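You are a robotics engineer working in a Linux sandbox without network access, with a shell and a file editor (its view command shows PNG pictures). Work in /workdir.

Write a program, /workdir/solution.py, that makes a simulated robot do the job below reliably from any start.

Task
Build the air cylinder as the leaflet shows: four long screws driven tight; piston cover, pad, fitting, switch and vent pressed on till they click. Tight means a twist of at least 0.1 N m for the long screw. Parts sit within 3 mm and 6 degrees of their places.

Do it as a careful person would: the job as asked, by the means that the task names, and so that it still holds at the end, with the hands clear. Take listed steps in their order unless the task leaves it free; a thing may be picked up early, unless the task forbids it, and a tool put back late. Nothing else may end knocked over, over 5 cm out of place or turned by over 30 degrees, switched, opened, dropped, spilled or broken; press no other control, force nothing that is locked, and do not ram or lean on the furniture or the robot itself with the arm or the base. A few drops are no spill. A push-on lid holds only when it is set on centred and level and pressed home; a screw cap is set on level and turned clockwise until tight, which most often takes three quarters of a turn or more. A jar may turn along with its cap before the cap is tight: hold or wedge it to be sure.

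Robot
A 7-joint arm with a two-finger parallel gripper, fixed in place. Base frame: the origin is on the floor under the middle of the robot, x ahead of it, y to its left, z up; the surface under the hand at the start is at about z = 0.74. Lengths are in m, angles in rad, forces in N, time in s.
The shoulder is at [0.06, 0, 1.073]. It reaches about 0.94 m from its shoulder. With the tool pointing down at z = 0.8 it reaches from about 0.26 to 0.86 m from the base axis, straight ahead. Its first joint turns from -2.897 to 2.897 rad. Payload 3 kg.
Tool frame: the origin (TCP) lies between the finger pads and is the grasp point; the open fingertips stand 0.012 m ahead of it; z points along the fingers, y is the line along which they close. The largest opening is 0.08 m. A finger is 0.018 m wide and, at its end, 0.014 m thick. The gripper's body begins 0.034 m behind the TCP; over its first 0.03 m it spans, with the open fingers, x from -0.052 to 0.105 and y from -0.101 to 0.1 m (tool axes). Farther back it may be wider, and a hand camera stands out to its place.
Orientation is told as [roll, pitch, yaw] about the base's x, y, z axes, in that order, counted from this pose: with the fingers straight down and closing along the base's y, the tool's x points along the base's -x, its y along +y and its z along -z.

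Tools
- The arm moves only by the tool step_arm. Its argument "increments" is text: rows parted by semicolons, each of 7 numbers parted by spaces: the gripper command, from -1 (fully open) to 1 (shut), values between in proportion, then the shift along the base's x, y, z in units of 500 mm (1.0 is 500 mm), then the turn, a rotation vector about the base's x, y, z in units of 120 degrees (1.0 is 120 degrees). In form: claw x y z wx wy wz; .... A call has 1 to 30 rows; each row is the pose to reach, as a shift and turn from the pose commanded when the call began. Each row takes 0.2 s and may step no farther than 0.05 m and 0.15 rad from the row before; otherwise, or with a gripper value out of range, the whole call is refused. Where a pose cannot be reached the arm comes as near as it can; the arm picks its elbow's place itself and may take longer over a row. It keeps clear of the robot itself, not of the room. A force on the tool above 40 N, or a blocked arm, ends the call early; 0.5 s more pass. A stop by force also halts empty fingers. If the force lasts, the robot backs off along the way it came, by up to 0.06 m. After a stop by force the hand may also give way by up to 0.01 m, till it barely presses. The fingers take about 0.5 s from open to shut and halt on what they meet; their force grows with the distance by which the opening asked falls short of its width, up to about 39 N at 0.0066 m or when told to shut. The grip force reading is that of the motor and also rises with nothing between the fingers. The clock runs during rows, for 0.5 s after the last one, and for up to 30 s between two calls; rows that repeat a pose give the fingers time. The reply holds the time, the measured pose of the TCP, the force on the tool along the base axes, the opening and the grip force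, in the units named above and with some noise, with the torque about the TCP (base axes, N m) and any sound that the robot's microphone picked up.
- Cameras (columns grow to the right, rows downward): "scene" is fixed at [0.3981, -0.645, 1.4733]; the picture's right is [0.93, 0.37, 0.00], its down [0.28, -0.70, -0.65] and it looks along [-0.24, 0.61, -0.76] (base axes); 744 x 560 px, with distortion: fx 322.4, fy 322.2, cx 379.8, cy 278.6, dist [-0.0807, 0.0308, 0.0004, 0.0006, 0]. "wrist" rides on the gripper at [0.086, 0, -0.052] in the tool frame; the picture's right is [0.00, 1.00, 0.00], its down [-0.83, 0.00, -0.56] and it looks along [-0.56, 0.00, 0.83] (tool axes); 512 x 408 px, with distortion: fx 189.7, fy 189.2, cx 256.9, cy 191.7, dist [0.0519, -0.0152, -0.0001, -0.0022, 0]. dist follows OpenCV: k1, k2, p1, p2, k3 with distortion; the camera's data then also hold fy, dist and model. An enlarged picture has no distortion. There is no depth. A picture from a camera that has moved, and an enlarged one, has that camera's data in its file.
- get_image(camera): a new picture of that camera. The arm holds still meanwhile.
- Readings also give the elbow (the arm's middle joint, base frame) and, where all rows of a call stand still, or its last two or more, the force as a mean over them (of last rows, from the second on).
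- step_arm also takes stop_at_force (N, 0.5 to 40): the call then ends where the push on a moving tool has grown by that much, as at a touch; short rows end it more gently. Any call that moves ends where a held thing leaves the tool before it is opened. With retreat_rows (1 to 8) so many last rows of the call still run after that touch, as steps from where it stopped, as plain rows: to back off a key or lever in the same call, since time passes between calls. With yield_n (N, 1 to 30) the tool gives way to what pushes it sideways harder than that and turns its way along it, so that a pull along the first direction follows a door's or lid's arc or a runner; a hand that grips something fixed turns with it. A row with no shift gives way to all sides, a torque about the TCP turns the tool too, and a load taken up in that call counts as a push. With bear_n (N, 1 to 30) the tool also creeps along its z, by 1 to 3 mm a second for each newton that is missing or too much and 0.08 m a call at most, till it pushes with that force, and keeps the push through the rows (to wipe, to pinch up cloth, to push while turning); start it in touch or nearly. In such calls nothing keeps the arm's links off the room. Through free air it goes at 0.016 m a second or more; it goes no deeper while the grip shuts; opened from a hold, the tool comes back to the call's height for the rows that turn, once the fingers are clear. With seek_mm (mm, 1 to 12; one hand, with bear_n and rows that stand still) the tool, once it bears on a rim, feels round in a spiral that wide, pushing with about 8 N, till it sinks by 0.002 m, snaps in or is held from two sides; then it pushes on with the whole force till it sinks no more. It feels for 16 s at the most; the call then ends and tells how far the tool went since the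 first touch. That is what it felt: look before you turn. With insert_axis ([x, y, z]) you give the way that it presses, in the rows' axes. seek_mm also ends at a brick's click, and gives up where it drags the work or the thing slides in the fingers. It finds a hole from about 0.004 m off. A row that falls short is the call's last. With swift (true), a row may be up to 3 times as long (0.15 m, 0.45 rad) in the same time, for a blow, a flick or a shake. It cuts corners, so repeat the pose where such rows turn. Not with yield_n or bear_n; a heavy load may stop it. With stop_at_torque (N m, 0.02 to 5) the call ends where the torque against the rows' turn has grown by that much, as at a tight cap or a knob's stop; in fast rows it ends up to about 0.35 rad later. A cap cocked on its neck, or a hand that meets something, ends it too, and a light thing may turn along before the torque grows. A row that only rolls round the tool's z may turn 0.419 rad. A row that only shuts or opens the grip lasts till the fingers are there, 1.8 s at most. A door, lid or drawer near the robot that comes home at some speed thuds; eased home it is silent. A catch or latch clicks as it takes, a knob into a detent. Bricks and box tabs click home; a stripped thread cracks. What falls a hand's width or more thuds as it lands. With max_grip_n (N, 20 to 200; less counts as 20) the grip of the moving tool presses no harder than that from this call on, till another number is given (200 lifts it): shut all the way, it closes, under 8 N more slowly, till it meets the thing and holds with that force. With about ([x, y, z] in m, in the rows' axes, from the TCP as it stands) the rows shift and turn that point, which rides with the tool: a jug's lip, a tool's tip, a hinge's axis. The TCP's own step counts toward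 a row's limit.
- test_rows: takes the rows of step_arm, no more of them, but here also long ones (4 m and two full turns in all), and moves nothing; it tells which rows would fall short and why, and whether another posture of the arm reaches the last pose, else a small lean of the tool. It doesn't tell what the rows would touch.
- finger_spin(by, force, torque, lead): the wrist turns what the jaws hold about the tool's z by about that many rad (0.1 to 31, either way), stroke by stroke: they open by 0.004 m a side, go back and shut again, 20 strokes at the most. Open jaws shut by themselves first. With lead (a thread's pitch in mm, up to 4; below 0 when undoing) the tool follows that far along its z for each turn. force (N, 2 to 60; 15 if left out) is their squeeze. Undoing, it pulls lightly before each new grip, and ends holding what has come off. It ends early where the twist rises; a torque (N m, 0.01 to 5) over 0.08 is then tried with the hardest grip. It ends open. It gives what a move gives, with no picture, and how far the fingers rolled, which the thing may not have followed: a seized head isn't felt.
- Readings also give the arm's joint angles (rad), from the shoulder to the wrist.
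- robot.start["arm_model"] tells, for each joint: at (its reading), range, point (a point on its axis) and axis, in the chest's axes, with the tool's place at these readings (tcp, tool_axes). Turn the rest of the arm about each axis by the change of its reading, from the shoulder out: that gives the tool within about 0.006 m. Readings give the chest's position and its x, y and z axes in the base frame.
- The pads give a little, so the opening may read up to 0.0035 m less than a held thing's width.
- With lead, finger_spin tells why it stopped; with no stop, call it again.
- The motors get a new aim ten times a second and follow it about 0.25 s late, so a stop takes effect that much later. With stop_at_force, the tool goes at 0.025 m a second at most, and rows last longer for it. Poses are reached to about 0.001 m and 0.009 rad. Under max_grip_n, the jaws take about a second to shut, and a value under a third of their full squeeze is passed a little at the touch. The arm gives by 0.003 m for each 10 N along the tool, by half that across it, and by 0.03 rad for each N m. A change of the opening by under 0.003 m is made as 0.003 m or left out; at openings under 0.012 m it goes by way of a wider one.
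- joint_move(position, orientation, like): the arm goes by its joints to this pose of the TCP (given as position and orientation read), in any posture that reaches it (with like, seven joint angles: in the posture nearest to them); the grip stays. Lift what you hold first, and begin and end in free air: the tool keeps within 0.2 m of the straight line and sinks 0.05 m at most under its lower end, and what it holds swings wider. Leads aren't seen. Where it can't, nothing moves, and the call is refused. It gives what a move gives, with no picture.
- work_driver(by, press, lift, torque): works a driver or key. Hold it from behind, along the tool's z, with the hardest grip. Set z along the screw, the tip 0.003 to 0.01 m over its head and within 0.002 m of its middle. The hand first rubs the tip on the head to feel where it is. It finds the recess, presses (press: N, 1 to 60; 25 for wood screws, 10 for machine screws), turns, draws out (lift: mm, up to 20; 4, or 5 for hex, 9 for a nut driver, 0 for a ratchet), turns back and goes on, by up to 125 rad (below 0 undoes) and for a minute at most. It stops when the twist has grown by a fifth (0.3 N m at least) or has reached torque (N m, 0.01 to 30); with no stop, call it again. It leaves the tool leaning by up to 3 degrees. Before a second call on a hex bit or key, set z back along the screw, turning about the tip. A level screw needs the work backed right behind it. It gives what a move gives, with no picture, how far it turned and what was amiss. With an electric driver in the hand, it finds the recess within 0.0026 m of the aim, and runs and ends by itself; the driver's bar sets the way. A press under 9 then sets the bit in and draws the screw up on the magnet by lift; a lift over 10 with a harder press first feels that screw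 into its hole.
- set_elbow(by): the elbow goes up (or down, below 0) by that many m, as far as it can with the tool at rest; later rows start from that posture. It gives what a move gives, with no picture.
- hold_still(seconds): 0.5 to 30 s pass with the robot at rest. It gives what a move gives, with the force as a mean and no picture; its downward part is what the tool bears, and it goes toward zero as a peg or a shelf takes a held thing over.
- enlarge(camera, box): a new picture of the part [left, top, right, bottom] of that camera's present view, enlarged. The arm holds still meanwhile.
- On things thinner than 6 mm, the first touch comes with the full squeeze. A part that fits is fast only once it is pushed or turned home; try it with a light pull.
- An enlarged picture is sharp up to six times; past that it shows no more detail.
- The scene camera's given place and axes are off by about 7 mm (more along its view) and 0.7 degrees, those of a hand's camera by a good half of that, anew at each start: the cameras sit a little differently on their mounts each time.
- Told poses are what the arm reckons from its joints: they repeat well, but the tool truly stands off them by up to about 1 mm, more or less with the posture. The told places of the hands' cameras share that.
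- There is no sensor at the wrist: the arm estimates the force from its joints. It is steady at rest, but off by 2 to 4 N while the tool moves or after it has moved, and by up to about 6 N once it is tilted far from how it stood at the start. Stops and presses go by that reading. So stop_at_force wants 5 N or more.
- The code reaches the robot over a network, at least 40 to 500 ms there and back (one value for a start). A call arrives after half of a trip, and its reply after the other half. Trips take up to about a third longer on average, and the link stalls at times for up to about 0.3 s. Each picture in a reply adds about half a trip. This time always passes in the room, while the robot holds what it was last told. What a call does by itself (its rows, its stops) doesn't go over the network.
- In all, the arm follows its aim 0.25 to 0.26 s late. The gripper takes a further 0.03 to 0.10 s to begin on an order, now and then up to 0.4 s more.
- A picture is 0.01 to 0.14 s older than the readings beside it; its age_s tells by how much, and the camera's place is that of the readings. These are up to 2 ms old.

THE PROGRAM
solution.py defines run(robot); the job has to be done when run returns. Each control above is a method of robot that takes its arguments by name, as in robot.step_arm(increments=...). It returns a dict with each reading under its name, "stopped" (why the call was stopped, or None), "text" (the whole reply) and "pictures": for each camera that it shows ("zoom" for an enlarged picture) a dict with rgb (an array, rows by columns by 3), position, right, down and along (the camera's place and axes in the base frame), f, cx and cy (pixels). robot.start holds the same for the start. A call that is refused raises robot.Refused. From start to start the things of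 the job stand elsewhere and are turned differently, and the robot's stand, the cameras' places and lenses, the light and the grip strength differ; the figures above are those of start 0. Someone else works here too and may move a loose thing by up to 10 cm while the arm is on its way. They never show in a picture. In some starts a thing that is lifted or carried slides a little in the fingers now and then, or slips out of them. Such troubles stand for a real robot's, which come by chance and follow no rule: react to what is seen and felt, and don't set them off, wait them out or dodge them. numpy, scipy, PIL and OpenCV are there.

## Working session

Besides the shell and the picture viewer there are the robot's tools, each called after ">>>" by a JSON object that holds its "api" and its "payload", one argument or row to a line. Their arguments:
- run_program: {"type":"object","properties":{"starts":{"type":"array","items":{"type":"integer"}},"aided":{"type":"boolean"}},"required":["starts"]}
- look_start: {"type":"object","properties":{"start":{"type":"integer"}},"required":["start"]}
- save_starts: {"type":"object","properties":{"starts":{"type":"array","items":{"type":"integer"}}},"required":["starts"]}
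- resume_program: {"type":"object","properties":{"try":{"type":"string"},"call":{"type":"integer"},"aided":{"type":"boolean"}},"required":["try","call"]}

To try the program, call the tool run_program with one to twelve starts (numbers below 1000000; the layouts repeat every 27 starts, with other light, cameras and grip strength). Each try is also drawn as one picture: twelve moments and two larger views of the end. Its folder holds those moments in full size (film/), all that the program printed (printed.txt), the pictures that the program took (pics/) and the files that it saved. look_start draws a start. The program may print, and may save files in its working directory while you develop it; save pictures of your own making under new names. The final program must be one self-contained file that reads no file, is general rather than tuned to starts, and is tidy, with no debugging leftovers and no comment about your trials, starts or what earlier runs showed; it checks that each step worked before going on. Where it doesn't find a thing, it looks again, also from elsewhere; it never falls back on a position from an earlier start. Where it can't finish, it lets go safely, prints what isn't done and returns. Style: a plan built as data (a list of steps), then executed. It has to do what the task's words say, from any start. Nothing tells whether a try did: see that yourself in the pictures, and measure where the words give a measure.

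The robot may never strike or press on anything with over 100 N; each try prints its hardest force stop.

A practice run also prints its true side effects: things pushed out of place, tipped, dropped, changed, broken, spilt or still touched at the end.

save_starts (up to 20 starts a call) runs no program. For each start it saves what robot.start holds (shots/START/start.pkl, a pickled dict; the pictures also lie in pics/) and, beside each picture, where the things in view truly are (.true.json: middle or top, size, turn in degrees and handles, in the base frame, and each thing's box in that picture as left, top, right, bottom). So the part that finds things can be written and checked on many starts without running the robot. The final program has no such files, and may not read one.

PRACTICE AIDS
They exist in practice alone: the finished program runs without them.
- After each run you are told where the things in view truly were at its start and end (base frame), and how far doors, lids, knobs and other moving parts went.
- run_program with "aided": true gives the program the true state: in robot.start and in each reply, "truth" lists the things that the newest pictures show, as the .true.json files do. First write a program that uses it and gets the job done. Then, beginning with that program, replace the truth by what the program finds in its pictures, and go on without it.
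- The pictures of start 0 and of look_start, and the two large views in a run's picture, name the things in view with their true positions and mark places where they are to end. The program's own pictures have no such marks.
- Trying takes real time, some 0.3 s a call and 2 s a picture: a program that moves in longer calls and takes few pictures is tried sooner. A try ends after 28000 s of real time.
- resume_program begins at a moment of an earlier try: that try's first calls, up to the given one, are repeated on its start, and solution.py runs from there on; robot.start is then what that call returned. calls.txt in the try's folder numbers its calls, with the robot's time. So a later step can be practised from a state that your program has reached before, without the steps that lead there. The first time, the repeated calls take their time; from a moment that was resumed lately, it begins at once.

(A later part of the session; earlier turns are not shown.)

View /workdir/runs/046_start278/film.png

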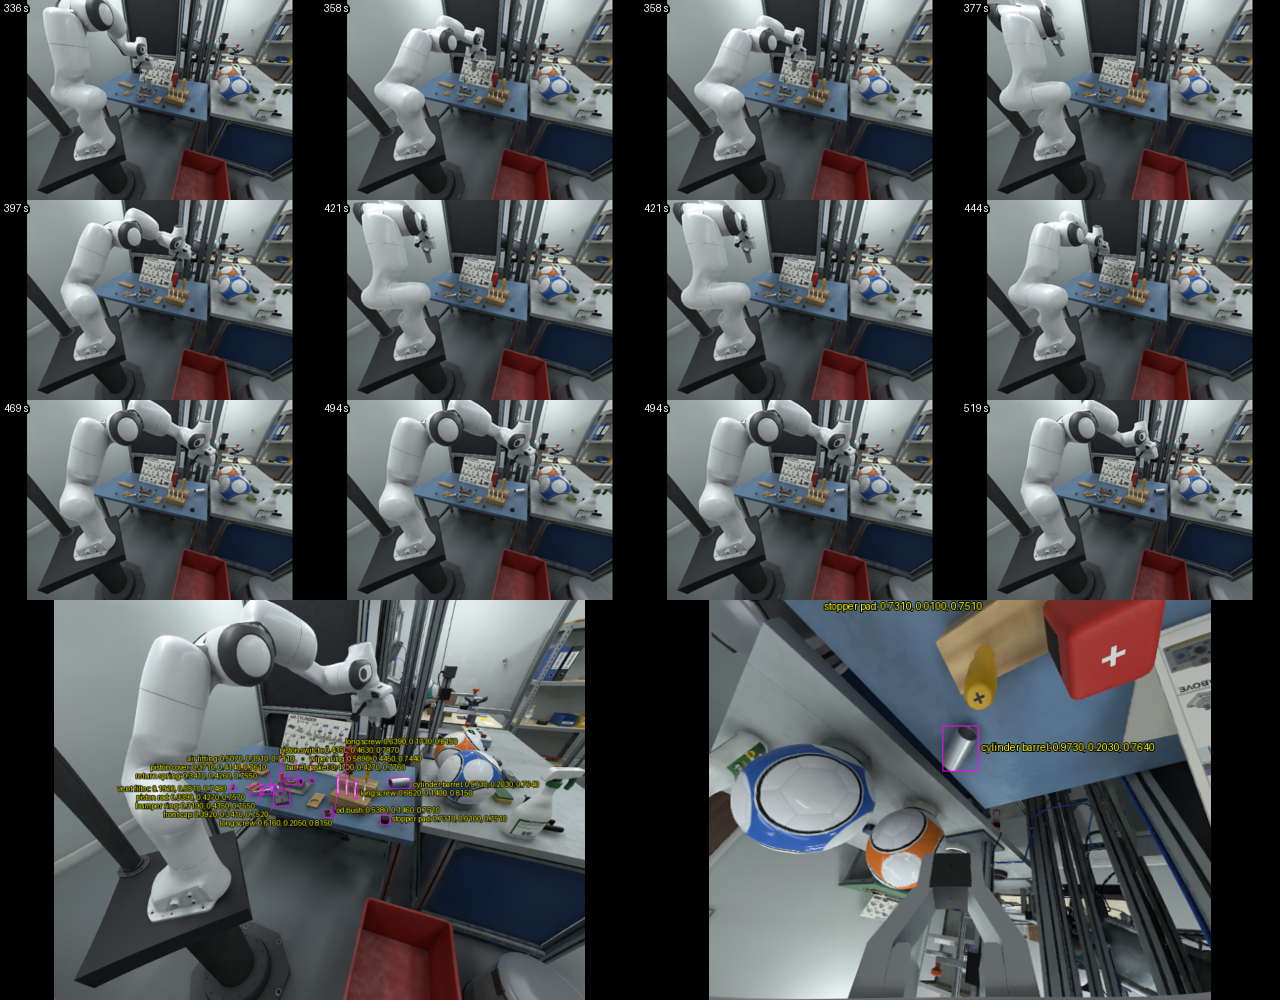

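```bash
cd /workdir; cat dev/src/90_skills.py; cat dev/src/60_room.py
```

```text
# ---------------------------------------------------------------- handling the parts

# The spread of a held thing's pose along and about the tool's axes.
STEADY = [1.2 * MM, 0.6 * MM, 1.2 * MM, 0.01, 0.02, 0.01]
TURNED = [1.5 * MM, 0.6 * MM, 1.5 * MM, 0.01, 0.07, 0.01]
SLID = [6 * MM, 0.6 * MM, 6 * MM, 0.02, 0.12, 0.02]
SLID_STRAIGHT = [2 * MM, 0.6 * MM, 6 * MM, 0.01, 0.01, 0.01]
# What may have become of a hold since it was last seen: how much speaks against that, how far the thing has tipped
# about the line of the fingers, and the spread from there. A screw tips along the line of sight, where it doesn't show.
CHANGES = [(0.02, 0.0, STEADY), (0.04, 0.0, TURNED), (0.07, 0.0, SLID), (0.09, 0.2, SLID), (0.09, -0.2, SLID)]
SCREW_CHANGES = [(0.02, 0.0, STEADY), (0.07, 0.0, SLID_STRAIGHT)]
# How many mm beside the aim a part is set on one try after another: across and along the line of the fingers.
DITHER = [(0, 0), (0, 0), (2.2, 0), (-2.2, 0), (0, 1.5), (0, -1.5), (4.5, 0), (-4.5, 0)]


def measure_hold(load, grasp, view, work):
    """A held thing as a view shows it, still as it was gripped or else changed: (share of edges borne out, thing)."""
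    between, fits = view.tool @ pose(UP * 3 * MM), []
    changes = [(load.pose, *change) for change in (SCREW_CHANGES if load.kind is SCREW else CHANGES)]
    for hold, doubt, tip, spread in [(grasp.hold, 0.0, 0.0, STEADY), *changes]:
        start = Thing(load.kind, nudged(view.tool @ hold, np.r_[0, 0, 0, tip * between[:3, 1]], between[:3, 3]))
        held, support = measure(start, [view], [*spread, grasp.grip.squash], work, between)
        fits.append((support - doubt, held))
    NOTE("  holds", fits=[fit[0] for fit in fits])
    return max(fits, key=itemgetter(0))


class Hand:
    """Takes things, carries them and sets them down, by what the camera shows and the arm feels."""

    def __init__(self, surveyor, planner):
        self.surveyor, self.planner = surveyor, planner
        self.pilot, self.camera = surveyor.pilot, surveyor.camera
        self.arm, self.things = self.pilot.arm, surveyor.things
        self.taken = None           # the transfer by which the load was taken

    def look(self, points, margin):
        view = self.camera.look(points, margin)
        self.arm.tool = view.tool
        return view

    def lower(self, goal, speed=0.025, force=8):
        """Goes to a pose unless it meets something. Returns by how much it stays above it."""
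        self.arm.move(goal, speed=speed, stop_at_force=force)
        return self.arm.tool[2, 3] - goal[2, 3]

    def sink(self, goal):
        """Lowers the load; a rim that it meets may steer it aside. Returns by how much it stays above the goal."""
        short, before = self.lower(goal), 1.0
        while 1.5 * MM < short < before - 0.7 * MM:
            short, before = self.lower(shifted(self.arm.tool, -UP * short), 0.015, 12), short
        return short

    def withdraw(self, least=0.06):
        """Rises till the fingers are above what stands near them."""
        tool = self.arm.tool
        top = around(obstacles(self.things), tool[:3, 3], 0.03)[:, 2].max(initial=0)
        goals = [shifted(tool, UP * 0.02), shifted(tool, UP * max(least, top + 0.035 - tool[2, 3]))]
        if not self.arm.move(*goals, speed=[0.05, 0.15]):
            self.arm.move(goals[-1], speed=0.05)

    def updated(self, way, planned):
        """The pose planned for taking or dragging a thing, now that it has been seen anew. It has to be clear still."""
        thing, pick = way.thing, way.pick
        change = np.r_[thing.centre - planned.centre, UP * wrap(thing.yaw - planned.yaw)]
        tool = nudged(pick.tool, change, planned.centre)
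        if (thing not in self.things or length(change[:3]) > 10 * MM or abs(change[5]) > 10 * DEG
                or abs(thing.pose[2, 2] - planned.pose[2, 2]) > 0.1
                or lift_needed(tool, pick.opening, obstacles(self.things, thing), 0.0) > 3 * MM):
            raise Trouble(f"things about the {thing.kind.name} are not where they were")
        return tool

    def approach(self, way):
        """Comes to just above a thing, with a look at its surroundings and a close one at itself.
        Returns the pose to go down to."""
        thing, pick, pilot, surveyor = way.thing, way.pick, self.pilot, self.surveyor
        planned = copy(thing)
        tall = [other.skin for other in surveyor.loose(*LOOSE)
                if other.centre[2] > BENCH_Z + 15 * MM and other.distance(thing.centre) < 0.2]
        self.arm.aim_fingers(pick.opening)
        pilot.travel(pilot.raised(shifted(pick.tool, UP * HEADROOM), Pilot.CRUISE), pick.joints)
        above = self.look(np.vstack([thing.skin, *tall]), 0.08)
        surveyor.review(above)
        pilot.travel(shifted(self.updated(way, planned), UP * 0.04), pick.joints)
        surveyor.pinpoint(thing, above, self.look(thing.skin, 10 * MM))
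        tool = self.updated(way, planned)
        clear = np.clip(thing.skin[:, 2].max() + 18 * MM - tool[2, 3], 10 * MM, 0.04)
        pilot.travel(shifted(tool, UP * clear), pick.joints)
        return tool

    def take(self, transfer):
        thing, grip, arm, pilot = transfer.thing, transfer.grasp.grip, self.arm, self.pilot
        short = self.lower(self.approach(transfer))
        if short < 2.5 * MM:
            arm.fingers(grip.closed * MM)
        NOTE("grip", thing.kind.name, short=short / MM, opening=arm.opening / MM, width=transfer.grasp.grip.width)
        self.taken, pilot.grip = replace(transfer, pick=replace(transfer.pick, tool=arm.tool)), grip
        if not (pilot.holds() and -5 < arm.opening / MM - grip.width < 3):
            arm.fingers(transfer.pick.opening)
            self.withdraw()
            self.surveyor.fallen.add(thing.kind)
            self.surveyor.revisit(thing)
            raise Trouble(f"the fingers did not close on the {thing.kind.name} as they should")
        self.things.remove(thing)
        pilot.load = Thing(thing.kind, transfer.grasp.hold)
        lifted = shifted(arm.tool, UP * 0.03)
        pilot.require(arm.move(lifted, pilot.raised(lifted, Pilot.CRUISE), speed=[0.06, 0.2]))

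    def drag(self, drag):
        """Slides a thing along the bench, and looks where it has come to lie."""
        thing, arm = drag.thing, self.arm
        tool = self.approach(drag)
        push = arm.force[2] + 6
        self.lower(shifted(tool, UP * 4 * MM), force=6)
        self.lower(shifted(tool, -UP * 5 * MM), speed=0.01, force=6)
        for _ in range(4):
            if arm.force[2] < push:
                arm.move(shifted(arm.tool, -UP * MM), speed=0.015)
        start = arm.tool
        NOTE("bearing", force=arm.force)
        arm.move(*[start @ step for step in drag.path], speed=0.035, stop_at_force=20)
        thing.pose = at_height(arm.tool, start[2, 3]) @ inverse(start) @ thing.pose
        NOTE("dragged", thing.kind.name, height=(start[2, 3] - tool[2, 3]) / MM, push=push, force=arm.force, went=(arm.tool[:3, 3] - start[:3, 3]) / MM)
        self.withdraw()
        self.look_after(thing, 6 * MM)

    def look_after(self, thing, doubt):
        """Looks where a thing has come to rest."""
        self.surveyor.confirm([thing], [self.look(thing.skin, 10 * doubt)], resting_spread(thing.kind, doubt))

    def let_go(self, opening, thing):
        """Opens the fingers and rises. Returns the thing, which is taken to be at its pose."""
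        self.arm.fingers(opening)
        self.pilot.load = None
        self.things.append(thing)
        self.withdraw()
        return thing

    def lay_down(self, stance):
        """Sets the load down by feel, and looks where it has come to lie."""
        tool = shifted(stance.tool, -UP * min(stance.fall, SET_FALL))
        self.pilot.travel(shifted(tool, UP * (0.025 + self.rack_depth())), stance.joints)
        self.sink(tool)
        self.pilot.require_load()
        laid = Thing(self.pilot.load.kind, shifted(stance.tool, -UP * stance.fall) @ self.taken.grasp.hold)
        self.look_after(self.let_go(stance.opening, laid), 4 * MM)

    def rack_depth(self):
        """How far the load reached down into the furniture that it was taken from."""
        thing = self.taken.thing
        racks = [other.skin[:, 2].max() for other in self.things
                 if other.kind in FURNITURE and other.distance(thing.skin).min() < -3 * MM]
        return max(racks, default=BENCH_Z) - BENCH_Z

    def work_shift(self, view, work, screen):
        """How far a view shows the work from where it is known to be, which is the arm's own error there."""
        return fit_edges([Sighting(view, thing.kind.shape, lambda x, t=thing.pose: shifted(t, x),
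                                   in_line([screen] + [other for other in work if other is not thing], thing, view))
                          for thing in work], [MM, MM, MM])[0] if work else np.zeros(3)

    def aim(self, goal, work):
        """Measures the load in the fingers and the work under it, in one picture. Returns the pose
        of the tool that brings the load to its goal."""
        self.pilot.require_load()
        load, grasp = self.pilot.load, self.taken.grasp
        view = self.look(np.vstack([self.pilot.load_skin(self.arm.tool), Thing(load.kind, goal).skin]), 15 * MM)
        support, held = measure_hold(load, grasp, view, work)
        shift = self.work_shift(view, work, held)
        NOTE("aim", support=support, moved=(apply(inverse(view.tool), held.centre) - apply(grasp.hold, load.kind.shape.centre)) / MM, turned=angle_between((view.tool @ grasp.hold)[:3, 2], held.pose[:3, 2]) / DEG, shift=shift / MM, view=view, things=[held] + [Thing(t.kind, shifted(t.pose, shift)) for t in work])
        if support < 0.16:
            raise Trouble(f"the {load.kind.name} is not to be made out in the fingers")
        load.pose = inverse(view.tool) @ held.pose
        rot = goal[:3, :3] if load.kind.folds else turn_between(held.pose[:3, 2], goal[:3, 2]) @ held.pose[:3, :3]
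        return pose(goal[:3, 3] + shift, rot) @ inverse(load.pose)

    def bring(self, seat, place=None):
        """Carries the load to just above the mouth of a seat. Returns the stance for letting go, as aimed."""
        for _ in range(3):
            kind, hold = self.pilot.load.kind, self.pilot.load.pose
            place = place or self.planner.place(self.pilot.grip, hold, seat, obstacles(self.things))
            if not place:
                raise Trouble(f"the {kind.name} cannot be set down as it is held")
            seated = shifted(place.tool, -UP * place.fall)
            goal = Thing(kind, seated @ hold)
            bottom, girth = goal.skin[:, 2].min(), np.linalg.norm((goal.skin - goal.pose[:3, 3])[:, :2], axis=1).max()
            top = around(obstacles(seat.work), goal.pose[:3, 3], girth + 2 * MM)[:, 2].max(initial=seat.mouth)
            high, low = top + 25 * MM - bottom, max(seat.mouth + 8 * MM - bottom, place.fall)
            self.pilot.travel(shifted(seated, UP * high), place.joints)
            tool = self.aim(goal.pose, seat.work)
            if length(tool[:3, 3] - seated[:3, 3]) < 8 * MM and angle_between(tool[:3, 2], seated[:3, 2]) < 5 * DEG:
                way_down = shifted(tool, UP * (high - 12 * MM)), shifted(tool, UP * low)
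                if self.arm.move(*way_down, speed=0.025, stop_at_force=12):
                    return replace(place, tool=shifted(self.aim(goal.pose, seat.work), UP * place.fall))
                self.pilot.require_load()
            place = None
        raise Trouble(f"the {kind.name} does not stay put in the fingers")

    def line_up(self, tool):
        """Moves level till the tool is straight above a pose."""
        apart = inverse(tool) @ at_height(self.arm.tool, tool[2, 3])
        if length(apart[:3, 3]) > 0.3 * MM or length(rotvec_of(apart[:3, :3])) > 0.3 * DEG:
            self.arm.move(at_height(tool, max(self.arm.tool[2, 3] - 3 * MM, tool[2, 3])), speed=0.02)

    def set_down(self, seat, place=None):
        """Sets the load in a seat, far enough for it to be guided the rest of the way. Returns the thing."""
        for across, along in np.array(DITHER) * MM:
            aimed = self.bring(seat, place)
            line = unit(flat(aimed.tool[:3, 1]))
            tool = shifted(aimed.tool, across * np.cross(line, UP) + along * line)
            self.line_up(tool)
            start = self.arm.tool
            short = self.sink(tool)
            NOTE("lowered", short=short / MM, fall=aimed.fall / MM, force=self.arm.force)
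            allowed = np.clip(seat.most_fall - aimed.fall, 1.5 * MM, seat.most_short)
            if seat.firm and short > min(allowed, 2.5 * MM) and self.pilot.holds():
                self.arm.bear_down(8, seek_mm=4)
                short = self.arm.tool[2, 3] - tool[2, 3]
                NOTE("felt", short=short / MM, aside=(self.arm.tool[:3, 3] - tool[:3, 3]) @ turn(UP * (heading(tool[:3, 1]) - np.pi / 2)) / MM, force=self.arm.force)
            self.pilot.require_load()
            if short < allowed:
                return self.let_go(aimed.opening, Thing(self.pilot.load.kind, seat.poses[0]))
            self.arm.move(at_height(self.arm.tool, start[2, 3]), speed=0.05)
            place = None
        raise Trouble(f"the {self.pilot.load.kind.name} does not go in")

    def locate(self, thing, work, reach):
        """Looks for a thing at its pose and up to a height above it, where it may hang cocked.
        Returns it as seen, or None."""
        view = self.look(np.vstack([thing.skin, thing.skin + UP * reach]), 20 * MM)
        shift, best, most = self.work_shift(view, work, thing), None, 0.15
        for lift in np.arange(0, reach + MM, 4 * MM):
            lean = 0.12 if lift else 0.03
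            score, seen = verified(Thing(thing.kind, shifted(thing.pose, shift + UP * lift)), [view],
                                   [0.7 * MM, 0.7 * MM, 1.5 * MM, lean, lean, 0.03], work)
            score *= 1.25 if lift == 0 else 1
            if score > most:
                best, most = Thing(thing.kind, shifted(seen.pose, -shift)), score
        NOTE("locate", thing.kind.name, score=most, off=((best or thing).centre - thing.centre) / MM, lean=angle_between((best or thing).pose[:3, 2], UP) / DEG, yaw=wrap((best or thing).yaw - thing.yaw) / DEG, shift=shift / MM, view=view, things=[Thing(thing.kind, shifted((best or thing).pose, shift))])
        return best

    def stand_back(self, thing):
        """Goes to where the camera sees a thing on the fixture from above and from one side."""
        yaw = self.planner.liked_yaw(thing.centre)
        place = flat(thing.centre) - 0.11 * turn(UP * yaw)[:, 0] + UP * (BENCH_Z + 0.33)
        self.surveyor.go_to_see(place, thing.centre, yaw)

    def touch(self, stance, above):
        """Lowers the fingertips on a thing that may stand some way above its seat, and pushes it lightly.
        Returns how far above its seat they find it."""
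        seated = shifted(stance.tool, -UP * stance.fall)
        self.arm.aim_fingers(stance.opening)
        self.pilot.travel(shifted(seated, UP * (above + 8 * MM)), stance.joints)
        self.lower(stance.tool if stance.fall else shifted(seated, -UP * 9 * MM), force=12)
        NOTE("touch", height=(self.arm.tool[2, 3] - seated[2, 3]) / MM, fall=stance.fall / MM, force=self.arm.force)
        return self.arm.tool[2, 3] - seated[2, 3]

    def press(self, force):
        """Pushes down, a little harder each time, till there is a click. Returns whether there was one."""
        for _ in range(10):
            if "snap" in self.arm.sounds or self.arm.force[2] > force:
                break
            if not self.arm.move(shifted(self.arm.tool, -UP * 3 * MM), speed=0.015):
                break
            NOTE("pressing", z=(self.arm.tool[2, 3] - BENCH_Z) / MM, force=self.arm.force)
        return "snap" in self.arm.sounds

    def drive(self):
        """Feels for the recess under the driver's tip and bears on it, which runs the driver till
        its clutch clicks. Returns where the tip was then, or None if there was no click."""
        arm, slack = self.arm, self.arm.twist
        arm.sounds = ""
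        arm.bear_down(16, seek_mm=4)
        for _ in range(4):
            if "click" not in arm.sounds:
                arm.bear_down(18)
        tip = apply(arm.tool @ self.pilot.load.pose, UP * BIT_TIP * MM)
        self.draw_out(tip, slack)
        return tip if "click" in arm.sounds else None

    def draw_out(self, tip, slack):
        """Lifts the bit out of the recess, after giving way to the twist that would wedge it there."""
        arm = self.arm
        for _ in range(6):
            twist = arm.twist - slack
            NOTE("draw out", twist=twist, force=arm.force, z=arm.tool[2, 3] / MM)
            if abs(twist) > 0.15:
                arm.move(nudged(arm.tool, np.r_[np.zeros(5), np.clip(0.07 * twist, -0.05, 0.05)], tip))
            elif arm.move(shifted(arm.tool, UP * 12 * MM), speed=0.02, stop_at_force=25):
                break
        self.pilot.require(arm.move(shifted(arm.tool, UP * 0.025), speed=0.04))
# ---------------------------------------------------------------- keeping clear

@lru_cache
def hand_boxes(opening_mm):
    """The hand's boxes in the tool's frame: centres, half sizes, and which of them are fingers."""
    fingers = fingers_shape(opening_mm).solids
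    boxes = [*fingers, *PALM.solids, *WRIST.solids]
    return (np.array([box.centre for box in boxes]), np.array([box.half for box in boxes]),
            np.arange(len(boxes)) < len(fingers))


def hand_lowest(tool, opening):
    """The height of the lowest corner of each of the hand's boxes."""
    centres, halves, _ = hand_boxes(round(opening / MM))
    return apply(tool, centres)[:, 2] - halves @ np.abs(tool[2, :3])


def lift_needed(tool, opening, points, margin):
    """How far above a pose the hand has to stop, as it comes straight down, to keep a margin from the
    points (its body keeps 2 mm more) and to clear the bench. Zero if it gets there."""
    centres, halves, is_finger = hand_boxes(round(opening / MM))
    lift = max(0.0, (BENCH_Z + np.where(is_finger, 1, 5) * MM - hand_lowest(tool, opening)).max() - 1e-6)
    halves = halves + margin + 2 * MM * ~is_finger[:, None]
    middles, spans = apply(tool, centres), halves @ np.abs(tool[:3, :3].T)
    x, y, z = points[points[:, 2] > (middles - spans)[:, 2].min()].T
    box, point = np.nonzero((z > (middles - spans)[:, 2:]) & (np.abs(x - middles[:, :1]) < spans[:, :1])
                            & (np.abs(y - middles[:, 1:2]) < spans[:, 1:2]))
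    local = (np.stack([x[point], y[point], z[point]], 1) - middles[box]) @ tool[:3, :3]
    enter, leave = box_crossing(local, -tool[2, :3], halves[box])
    return leave[leave > enter].max(initial=lift)


def tops(points, cell=3 * MM):
    """Of the points that stand one above the other, the highest."""
    points = points[np.argsort(-points[:, 2])]
    return points[np.unique(np.round(points[:, :2] / cell) @ [1, 10000], return_index=True)[1]]


def obstacles(things, *without):
    return tops(np.vstack([np.empty((0, 3))] + [thing.skin for thing in things if thing not in without]))


def arm_room(chain, joints, points):
    """How far the wrist and the forearm stay from the bench and the points."""
    centres, radii = chain.balls(joints)
    room = (centres[:, 2] - radii).min() - BENCH_Z
    gaps = points[points[:, 2] > BENCH_Z + room - 0.05, None] - centres
    gaps[..., 2] = np.minimum(gaps[..., 2], 0)
    return (np.linalg.norm(gaps, axis=-1) - radii).min(initial=room)


def around(points, place, radius):
    return points[np.linalg.norm(points[:, :2] - place[:2], axis=1) < radius]


class Pilot:
    """Takes the hand, and what it holds, from place to place above the things on the bench."""
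    CRUISE = 0.2

    def __init__(self, arm, things):
        self.arm, self.chain, self.things = arm, arm.chain, things
        self.load = None            # the held thing, with its pose in the tool's frame
        self.grip = None            # how that is held

    def load_skin(self, tool):
        return apply(tool, self.load.skin[::5]) if self.load else np.empty((0, 3))

    def height(self, tool):
        """How far above the bench the hand and its load are."""
        return min(hand_lowest(tool, self.arm.opening).min(), self.load_skin(tool)[:, 2].min(initial=9)) - BENCH_Z

    def raised(self, tool, height):
        return shifted(tool, UP * max(0.0, height - self.height(tool)))

    def lifted(self, joints, height, reach=1.0):
        """A posture with the hand raised to a height and drawn in to a reach, if the arm can do that."""
        tool = self.chain.forward(joints)[0]
        out = flat(tool[:3, 3] - self.chain.shoulder)
        higher = self.chain.solve(self.raised(shifted(tool, unit(out) * min(0.0, reach - length(out))), height), joints)
        return joints if higher is None else higher

    def swing_is_clear(self, start, end, points):
        floor = min(self.CRUISE, *(self.height(self.chain.forward(joints)[0]) for joints in (start, end))) - 0.03
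        points = points[points[:, 2] > BENCH_Z + floor - 0.03]
        for joints in np.linspace(start, end, int(np.abs(end - start).max() / 0.04) + 2):
            tool = self.chain.forward(joints)[0]
            load, near = self.load_skin(tool), around(points, tool[:3, 3], 0.3)
            if (self.height(tool) < floor or arm_room(self.chain, joints, points) < 0.02
                    or lift_needed(tool, self.arm.opening, near, 0.015) > 0
                    or (len(load) and len(near) and cKDTree(load).query(near)[0].min() < 0.02)):
                return False
        return True

    def legs(self, start, end):
        """The swing between two postures, cut into legs that keep near a straight line."""
        path = np.array([self.chain.forward(joints)[0][:3, 3] for joints in np.linspace(start, end, 9)])
        if (np.linalg.norm(path - np.linspace(path[0], path[-1], 9), axis=1).max() < 0.15
                and path[:, 2].min() > min(path[0, 2], path[-1, 2]) - 0.035):
            return [end]
        return self.legs(start, (start + end) / 2) + self.legs((start + end) / 2, end)

    def route(self, joints, points):
        """The lowest clear way to above a posture, direct or else nearer to the shoulder:
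        the pose to rise to, and the postures to swing through."""
        for detour in (False, True):
            start, end = self.arm.joints, joints
            for height in np.arange(2, 20) * self.CRUISE / 8:
                start, end = self.lifted(start, height), self.lifted(end, height)
                stops = [start, *[self.lifted(stop, height, 0.6) for stop in (start, end) if detour], end]
                swings = list(zip(stops, stops[1:]))
                if height >= self.CRUISE and all(self.swing_is_clear(*swing, points) for swing in swings):
                    return self.chain.forward(start)[0], [leg for swing in swings for leg in self.legs(*swing)]
        raise Trouble("there is no clear way for the arm")

    def holds(self):
        return self.arm.opening / MM > 0.3 * self.grip.width + 0.7 * self.grip.closed

    def require_load(self):
        if self.load and not self.holds():
            kind, self.load = self.load.kind, None
            raise Lost(kind)

    def require(self, arrived):
        self.require_load()
        if not arrived:
            raise Trouble(f"the arm was stopped on its way ({self.arm.stopped})")

    def travel(self, goal, joints):
        """Up, across and straight down to a pose; slowly where the hand passes close by something."""
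        arm, points = self.arm, obstacles(self.things)
        apart = inverse(goal) @ at_height(arm.tool, goal[2, 3])
        if length(apart[:3, 3]) > 12 * MM or length(rotvec_of(apart[:3, :3])) > 8 * DEG:
            there = self.chain.solve(goal, joints)
            top, legs = self.route(joints if there is None else there, points)
            self.require(top[2, 3] < arm.tool[2, 3] + 3 * MM or arm.move(top))
            for leg in legs:
                self.require(arm.swing(self.chain.forward(leg)[0], leg))
            if arm.tool[2, 3] < goal[2, 3] + 3 * MM:
                return
        level = max(arm.tool[2, 3], goal[2, 3])
        tight = goal[2, 3] + lift_needed(goal, arm.opening, around(points, goal[:3, 3], 0.2), 10 * MM)
        self.require(arm.move(at_height(arm.tool, level), at_height(goal, level), at_height(goal, min(tight, level)),
                              goal, speed=[0.1, 0.1, 0.23, 0.05]))
```

```bash
cd /workdir; cat dev/src/70_survey.py; cat dev/src/80_grasp.py; cat dev/k3.py
```

```text
# ---------------------------------------------------------------- surveying the bench

class Surveyor:
    """Keeps the list of things on the bench in step with what the camera shows."""
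    LEAST_SCORE = 0.13              # below this a thing isn't where it was
    FAIR_SCORE = 0.22               # enough for a thing that is found in a close view
    SURE_SCORE = 0.32

    def __init__(self, pilot, camera):
        self.pilot, self.camera, self.things = pilot, camera, pilot.things
        self.fixture = None
        self.built = []             # the fixture and what has been put on it
        self.fallen = set()         # the kinds of which a thing may have fallen over
        self.outline = None         # of the bench

    def loose(self, *kinds):
        """The things that can be taken: those of some kinds, or else all."""
        return [thing for thing in self.things
                if (thing.kind in kinds if kinds else thing.kind.grips) and thing not in self.built]

    def inside(self, spots):
        """How far spots lie within the bench's outline."""
        return np.array([cv2.pointPolygonTest(self.outline, tuple(spot[:2]), True) for spot in spots])

    def others(self, thing):
        return [other for other in self.things if other is not thing]

    def go_to_see(self, place, target, yaw):
        """Points the camera at a target from a place, or from as near to it as the arm gets."""
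        chain = self.pilot.chain
        home = flat(chain.shoulder) + 0.48 * unit(flat(place - chain.shoulder)) + UP * place[2]
        for share in np.linspace(0, 1, 6):
            tool = self.camera.facing(place + share * (home - place), target, yaw)
            postures = chain.postures(tool)
            if postures and chain.strain(postures[0]) < 1.5:
                return self.pilot.travel(tool, postures[0])
        raise Trouble("the camera cannot get there")

    def look_from(self, place, points, yaw):
        self.go_to_see(place, np.mean(points, 0), yaw)
        return self.camera.look(points)

    def find_fixture(self):
        """Looks down from above till the fixture lies well within the picture. Goes on toward it or,
        while it is not to be seen, toward the side where more of the bench shows."""
        shoulder = self.pilot.chain.shoulder
        yaw = heading(self.pilot.arm.tool[:3, 3] - shoulder)
        for stride in np.linspace(0.6, 0.25, 8):
            middle = pose(flat(shoulder) + UP * BENCH_Z, turn(UP * yaw)) @ pose([0.55, 0, 0])
            corners = apply(middle, [[x, y, 0] for x in (-0.24, 0.24) for y in (-0.36, 0.36)])
            view = self.look_from(apply(middle, [-0.02, 0, 0.52]), corners, yaw)
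            sweep = Sweep([view], middle, (0.42, 0.5))
            right, left = np.array_split(sweep.layer("bench", 0), 2)
            aside = stride if left.sum() > right.sum() else -stride
            for score, thing in findings(FIXTURE, sweep)[:1]:
                if score > 0.26:
                    aside = wrap(heading(thing.centre - shoulder) - yaw)
                    if abs(aside) < 0.25:
                        return thing
            yaw += aside
        raise Trouble("the fixture is not to be seen")

    def whole_bench(self):
        """The middle of the stretch to be searched, and its reach to either side."""
        return self.fixture.pose @ pose([0, 0.05, 0]), (0.72, 0.36)

    def overviews(self, height=0.5, depth=0.0):
        """Views of the whole bench, from a row of places above it."""
        frame = self.fixture.pose
        views, row = [], np.linspace(-0.48, 0.48, 6)
        for k, x in enumerate(row if apply(inverse(frame), self.pilot.arm.tool[:3, 3])[0] < 0 else row[::-1]):
            corners = apply(frame, [[0.85 * x + dx, y, 0] for dx in (-0.3, 0.3) for y in (-0.22, 0.36)])
            place = apply(frame, [x, depth + (0.06 if k % 2 else -0.08), height])
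            views.append(self.look_from(place, corners, heading(frame[:3, 1])))
        return views

    def calibrate(self):
        """Finds the fixture and, from several sides of it, how the camera sits. Returns overviews."""
        self.fixture = self.find_fixture()
        centre, corners = self.fixture.centre, self.fixture.skin[::20]
        out = unit(flat(centre - self.pilot.chain.shoulder))
        close = [self.look_from(centre + UP * 0.31 - out * back, corners, heading(out) + yaw)
                 for back, yaw in [(0.0, 100 * DEG), (0.16, 10 * DEG), (0.02, -80 * DEG)]]
        wide = self.overviews()
        sightings = []
        for view in close + wide:
            if view.shows(self.fixture.skin).mean() > 0.9:
                seen, support = measure(self.fixture, [view], [8 * MM, 8 * MM, 5 * MM, 0.01, 0.01, 0.02])
                sightings += [(view, seen)] if support > 0.4 else []
        if len(sightings) < 3:
            raise Trouble("the fixture is not seen well enough to calibrate the camera")
        self.fixture = self.camera.calibrate(sightings)
        for view in wide:
            view.camera = view.camera @ self.camera.error
        return wide

    def closer_views(self, spot, reach, height):
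        """Two views of the bench about a spot, from its left and its right."""
        out = unit(flat(spot - self.pilot.chain.shoulder))
        frame = pose(flat(spot) + UP * BENCH_Z, turn(UP * heading(out)))
        corners = apply(frame, [[x, y, 0] for x in (-reach, reach) for y in (-reach, reach)])
        return [self.look_from(apply(frame, [0, side * 0.25 * height, height]), corners, heading(out))
                for side in (-1, 1)]

    def leads(self, missing, sweep):
        """Spots for a closer look while kinds are missing: where they fit best, then where their paints show."""
        for kind in dict.fromkeys(missing):
            fits = findings(kind, sweep)[:1] if kind in missing else []
            yield from (flat(thing.centre) + UP * BENCH_Z for score, thing in fits if score > self.LEAST_SCORE)
        yield from sweep.spots(missing, 3 + len(missing))

    def pick_out(self, kinds, views, middle, reach):
        """Adds the things of the listed kinds that the views show, with a closer look where
        they leave doubt. Returns the kinds that are still missing."""
        missing = list(kinds)

        def add(found):
            for thing in found:
                missing.remove(thing.kind)
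                self.things.append(thing)
                self.things.extend(contents(thing, views) if thing.kind in FURNITURE else [])

        add(identify(missing, views, middle, reach, self.things, self.fallen, self.SURE_SCORE))
        for spot in self.leads(missing, Sweep(views, middle, reach, self.things, self.fallen)) if missing else []:
            close = self.closer_views(spot, 0.13, 0.34)
            add(identify(missing, close, pose(spot), (0.17, 0.17), self.things, self.fallen, self.FAIR_SCORE))
            if not missing:
                break
        return missing

    def search_bench(self, kinds, views=None):
        """Searches the whole bench, from new places each time. Returns the kinds that are still missing."""
        for height, depth in [(0.5, 0.0), (0.44, 0.14), (0.44, -0.08)]:
            if kinds:
                views = views or self.overviews(height, depth)
                kinds = self.pick_out(kinds, views, *self.whole_bench())
                views = None
        return kinds

    def search_near(self, kinds, spot):
        spot = flat(spot) + UP * BENCH_Z
        self.pick_out(kinds, self.closer_views(spot, 0.2, 0.42), pose(spot), (0.25, 0.25))

    def survey(self):
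        views = self.overviews() if self.built else self.calibrate()
        self.things[:], self.built = [self.fixture], [self.fixture]
        self.outline = Sweep(views, *self.whole_bench()).outline()[:, :2].astype(np.float32)
        missing = self.search_bench(list(FURNITURE), views)
        if missing:
            raise Trouble(f"the {missing[0].name} is not to be seen")
        self.search_bench(LOOSE, views)

    def find_again(self, thing, views, spread):
        """A thing as the views show it, with its score: where it was or, if that fits clearly better, nearby."""
        others = self.others(thing)
        score, seen = recognised(thing, views, spread, others)
        if score < 0.28:
            sweep = Sweep(views, pose(flat(thing.centre) + UP * BENCH_Z), (0.16, 0.16), others, self.fallen)
            for finding in findings(thing.kind, sweep, 2)[:1]:
                NOTE("  nearby", thing.kind.name, here=score, there=finding[0], shift=(finding[1].centre - thing.centre) / MM)
                if finding[0] > max(self.FAIR_SCORE, 1.7 * score):
                    return finding
        return score, seen

    def confirm(self, things, views, spread):
        """Measures things anew in some views, and searches for those that aren't there any more."""
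        gone = []
        for thing in things:
            score, seen = self.find_again(thing, views, spread)
            NOTE("  confirm", thing.kind.name, score=score, shift=(seen.centre - thing.centre) / MM, view=views[-1] if len(views) > 1 or score < 0.15 else None, things=[seen])
            if score > self.LEAST_SCORE:
                thing.pose = seen.pose
            else:
                gone.append(thing)
        for thing in gone:
            self.things.remove(thing)
        if gone:
            self.search_near([thing.kind for thing in gone], gone[0].centre)
        for thing in gone:
            for found in self.loose(thing.kind):
                if length(found.centre - thing.centre) < 5 * MM:
                    thing.pose, self.things[self.things.index(found)] = found.pose, thing

    def pinpoint(self, thing, earlier, close):
        """Measures a thing in a close view and, if it has not moved since, in an earlier one."""
        spread = np.maximum(resting_spread(thing.kind, 1.5 * MM), MM)
        stayed = verified(thing, [close], spread, self.others(thing))[0] > self.LEAST_SCORE
        self.confirm([thing], [earlier, close] if stayed else [close], spread)

    def revisit(self, thing):
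        """Takes a closer look at a thing and at the loose ones about it, and gives it up if it stays doubtful."""
        near = [other for other in self.loose() if other.distance(thing.centre) < 0.08]
        views, spread = self.closer_views(thing.centre, 0.16, 0.36), [3 * MM, 3 * MM, MM, 0.03, 0.03, 0.06]
        self.confirm(near, views, spread)
        if thing in self.things and verified(thing, views, spread, self.others(thing))[0] < self.SURE_SCORE:
            self.things.remove(thing)

    def review(self, view):
        """Brings the loose things that a view shows well up to date."""
        shown = [thing for thing in self.loose() if view.shows(
            thing.skin[thing.skin[:, 2] > thing.centre[2]], in_line(self.others(thing), thing, view)).mean() > 0.7]
        self.confirm(shown, [view], [2 * MM, 2 * MM, 0.3 * MM, 0.01, 0.01, 0.03])


# ---------------------------------------------------------------- planning a grasp

RELEASE_GAP = 3.5 * MM
HEADROOM = 0.12
ARM_ROOM = 12 * MM
MOST_SLANT = 43 * DEG
FALL_COST = 30
# The room kept round the hand, the gap between each open finger and the thing, and the cost of so little room.
CLEARANCES = [(14 * MM, 7 * MM, 0.0), (6 * MM, 6 * MM, 0.6), (3 * MM, 4 * MM, 1.5), (1 * MM, 3 * MM, 3.5)]
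ROOMY = CLEARANCES[:-1]
SIGHT_LINE = unit(np.array([-86.0, 0, 55]))     # from the camera to the fingers, in the tool's frame
TILTS = np.array([tool_axes(0, tilt * DEG) for tilt in range(-180, 180, 5)])


@dataclass
class Seat:
    """Where a thing is to go."""
    poses: list                 # any of these will do
    most_fall: float            # how far it may slide down to there by itself
    mouth: float = BENCH_Z      # the height of the rim or pin that guides it
    work: tuple = ()            # the things by which the camera aims
    firm: bool = False          # the mouth bears being felt for
    most_short: float = 4 * MM  # how far short of the aim it may be stopped and yet be in


@dataclass
class Grasp:
    """A way to put the fingers round a thing."""
    grip: Grip
    tool: np.ndarray
    hold: np.ndarray            # the thing's pose in the tool's frame once the fingers are shut
    cost: float


@dataclass
class Stance:
    """A pose of the tool that the arm can take, and how much there is against it."""
    tool: np.ndarray
    joints: np.ndarray
    cost: float
    opening: float
    fall: float = 0.0           # how far above its seat the held thing has to be let go


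@dataclass
class Transfer:
    """A way to take a thing and to set it down."""
    thing: Thing
    grasp: Grasp
    pick: Stance
    place: Stance

    @property
    def cost(self):
        return self.pick.cost + self.place.cost


def levelled(thing):
    """A thing's pose without a lean that is too slight to be real."""
    if angle_between(thing.pose[:3, 2], UP) > 2.5 * DEG:
        return thing.pose
    return nudged(thing.pose, np.r_[0, 0, 0, np.cross(thing.pose[:3, 2], UP)], thing.centre)


def grasps(thing, yaw):
    """The ways to put the fingers round a thing from above, beginning at a yaw if it stands and is round."""
    rest = levelled(thing)
    first = heading(turn(UP * yaw)[:, 0] @ rest[:3, :3] if thing.upright else rest[2, :3])
    for rank, grip in enumerate(thing.kind.grips):
        point, (least, most) = apply(rest, np.array(grip.point) * MM), np.sin(np.array(grip.tilts) * DEG)
        for spin in np.array(grip.spins or range(0, 360, 15 if thing.upright else 180)) * DEG:
            turned = rest @ pose(rot=turn(UP * (first + spin)))
            facing, held = (rest[:3, :3] @ turn(UP * spin), rest) if grip.spins else (turned[:3, :3], turned)
            for rot in facing @ TILTS:
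                if rot[2, 2] < -np.cos(MOST_SLANT) and least < rot[2, 0] < most and abs(rot[2, 1]) < 0.4:
                    tips = 12 * MM * rot[2, 2] - 9 * MM * abs(rot[2, 0])
                    tool = at_height(pose(point - 3 * MM * rot[:, 2], rot), point[2] - grip.depth * MM - tips)
                    hold = inverse(tool) @ held
                    end_on = not thing.upright and abs(hold[:3, 2] @ SIGHT_LINE) > 0.92
                    yield Grasp(grip, tool, hold, 0.3 * rank + 2 * (1 + rot[2, 2]) + 2 * end_on)


def fingertips_on(point, yaw, tilt, side=0.0):
    """The tool's pose with the lowest edge of the fingertips on a point, which may lie to one side."""
    return pose(point, tool_axes(yaw, tilt)) @ pose([9 * MM * np.sign(tilt), side, -12 * MM])


def is_covered(thing, things):
    """Whether another loose thing lies on a thing."""
    lifted = np.vstack([thing.skin + UP * lift for lift in (8 * MM, 16 * MM)])
    return any(other is not thing and other.kind.grips and other.centre[2] > thing.centre[2] + 2 * MM
               and other.distance(lifted).min() < -2 * MM for other in things)


class Planner:
    """Chooses grasps with which the hand keeps clear of everything, where it takes a thing and where it sets it."""

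    def __init__(self, chain, things):
        self.chain, self.things = chain, things
        self.veer = 0.0             # the yaw liked best, counted from the line from the shoulder to the tool

    def liked_yaw(self, place):
        return heading(place - self.chain.shoulder) + self.veer

    def wryness(self, tool):
        return 0.12 * abs(wrap(heading(tool[:3, 1]) - np.pi / 2 - self.liked_yaw(tool[:3, 3])))

    def stance(self, tool, cost, opening, points, fall=0.0):
        """The stance at a pose from which the tool can also go straight up; None if there is none."""
        for joints in self.chain.postures(tool):
            room = arm_room(self.chain, joints, points)
            higher = self.chain.solve(shifted(tool, UP * HEADROOM), joints)
            if room > ARM_ROOM and higher is not None and np.abs(higher - joints).max() < 1.2:
                strain = max(self.chain.strain(joints), self.chain.strain(higher))
                return Stance(tool, joints, cost + 1.5 * strain + max(0.0, 2 - room / 0.02), opening, fall)
        return None

    def best_stance(self, tools, opening, points, most_fall):
        """The best stance among some poses for a hand that may stop short of them by most_fall."""
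        options = []
        for tool in tools:
            near, falls = around(points, tool[:3, 3], 0.2), []
            for margin, _, cost in reversed(CLEARANCES):
                fall = lift_needed(tool, opening, near, margin)
                if fall > most_fall:
                    break
                falls.append((cost + FALL_COST * fall + self.wryness(tool), fall, shifted(tool, UP * fall)))
            options += sorted(falls, key=itemgetter(0))[:1]
        best = None
        for cost, fall, tool in sorted(options, key=itemgetter(0)):
            if best and best.cost < cost + 0.25:
                break
            stance = self.stance(tool, cost, opening, points, fall)
            best = stance if stance and (not best or stance.cost < best.cost) else best
        return best

    def place(self, grip, hold, seat, points):
        """The best stance for setting a held thing in a seat, or None."""
        tools = [tool for tool in np.array(seat.poses) @ inverse(hold) if tool[2, 2] < 0.1]
        return self.best_stance(tools, grip.width * MM + 2 * RELEASE_GAP, points, max(0.0, seat.most_fall - 1.5 * MM))

    def pushing(self, thing, opening, scene, slack, lean):
        """The best stance with the fingertips on a thing's top, or within some slack above it; or None.
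        If the thing is cocked, fingers in line with its lean are liked best, as one of them meets its high side."""
        top, all_round = flat(thing.centre) + UP * thing.skin[:, 2].max(), np.arange(0, 360, 15) * DEG
        in_line = (np.abs(np.sin(all_round - heading(lean))) > 0.75) | (length(lean) < 0.08)
        for yaws, tilts in product((all_round[in_line], all_round[~in_line]), ([0], [-30, 30], [-62, -70, 78])):
            tools = [fingertips_on(top, yaw, tilt * DEG) for yaw, tilt in product(yaws, tilts)]
            stance = self.best_stance(tools, opening, obstacles(scene, thing), slack)
            if stance:
                return stance
        return None

    def picks(self, thing, points, clearances):
        """The grasps that keep clear of the points, the best first, each with the opening for it."""
        near, own = around(points, thing.centre, 0.2 + thing.kind.shape.radius), tops(thing.skin)
        near[near[:, 2] < thing.skin[:, 2].min() + 2 * MM, 2] -= 2.5 * MM      # what it rests on needs little margin

        def fitted(grasp, margin, gap, cost):
            opening = min(grasp.grip.width * MM + 2 * gap, WIDE_OPEN)
            lift = lift_needed(grasp.tool, opening, near, margin)
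            if lift < (grasp.grip.depth - 2) * MM:
                lift = max(lift, lift_needed(grasp.tool, opening, own, 0.3 * MM))
            if lift < (grasp.grip.depth - 2) * MM:
                tool = shifted(grasp.tool, UP * lift)
                return replace(grasp, tool=tool, hold=inverse(tool) @ grasp.tool @ grasp.hold,
                               cost=grasp.cost + cost + lift / 0.01), opening
            return None

        queue = [(grasp.cost + self.wryness(grasp.tool), number, grasp, None)
                 for number, grasp in enumerate(grasps(thing, self.liked_yaw(thing.centre)))]
        heapify(queue)
        while queue:
            cost, number, grasp, opening = heappop(queue)
            if opening:
                yield grasp, opening
            elif self.chain.may_reach(grasp.tool) and fitted(grasp, *clearances[-1]):
                grasp, opening = next(filter(None, (fitted(replace(grasp, cost=cost), *room) for room in clearances)))
                heappush(queue, (grasp.cost, number, grasp, opening))

    def can_take(self, thing, points, clearances):
        return any(self.stance(grasp.tool, 0.0, opening, points)
                   for grasp, opening in self.picks(thing, points, clearances))

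    def transfer(self, thing, seat, scene, clearances=ROOMY):
        """The best way to bring a thing to a seat among the things of a scene, or None."""
        points, places, best = obstacles(scene, thing), {}, None
        for grasp, opening in [] if is_covered(thing, scene) else self.picks(thing, points, clearances):
            grip, hold = grasp.grip, grasp.hold
            if best and grasp.cost + FALL_COST * best.place.fall + 0.25 > best.cost:
                break
            key = (grip, *np.round(hold[:3, 3] / (2 * MM)), *np.round(hold[:3, :3].ravel() * 30))
            if key not in places:
                places[key] = hold, self.place(grip, hold, seat, points)
            like, place = places[key]
            if place and (not best or grasp.cost + place.cost + 0.25 < best.cost):
                pick = self.stance(grasp.tool, grasp.cost, opening, points)
                if pick and (not best or pick.cost + place.cost < best.cost):
                    best = Transfer(thing, grasp, pick, replace(place, tool=place.tool @ like @ inverse(hold)))
        return best

    def best_transfer(self, things, seat, scene, clearances=ROOMY):
        """The best way to bring any one of some things to a seat, or None."""
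        transfers = [self.transfer(thing, seat, scene, clearances) for thing in things]
        return min(filter(None, transfers), key=attrgetter("cost"), default=None)
from c12 import *
import glob
n=max(int(f[-6:-4]) for f in glob.glob('/workdir/runs/044_start278/state*.pkl')); job=state('044_start278',n); print(n,PLAN[n])
v=pickle.load(open('/workdir/runs/044_start278/v057.pkl','rb'))
b=job.surveyor.loose(BARREL)[0]; b.pose=v['things'][0][1]; job.surveyor.fallen.add(BARREL)
plot(job,b.centre,0.4)
out=sim(job); t=time.time(); seat=PLAN[n].seat(job)
x=job.clear_way(BARREL,seat) or job.planner.best_transfer(job.parts(BARREL,seat),seat,job.things,CLEARANCES)
print(out, x and (x.grasp.grip.point,x.pick.cost,x.place.cost,tilt(x.pick.tool),tilt(x.place.tool),x.place.fall),time.time()-t)
```

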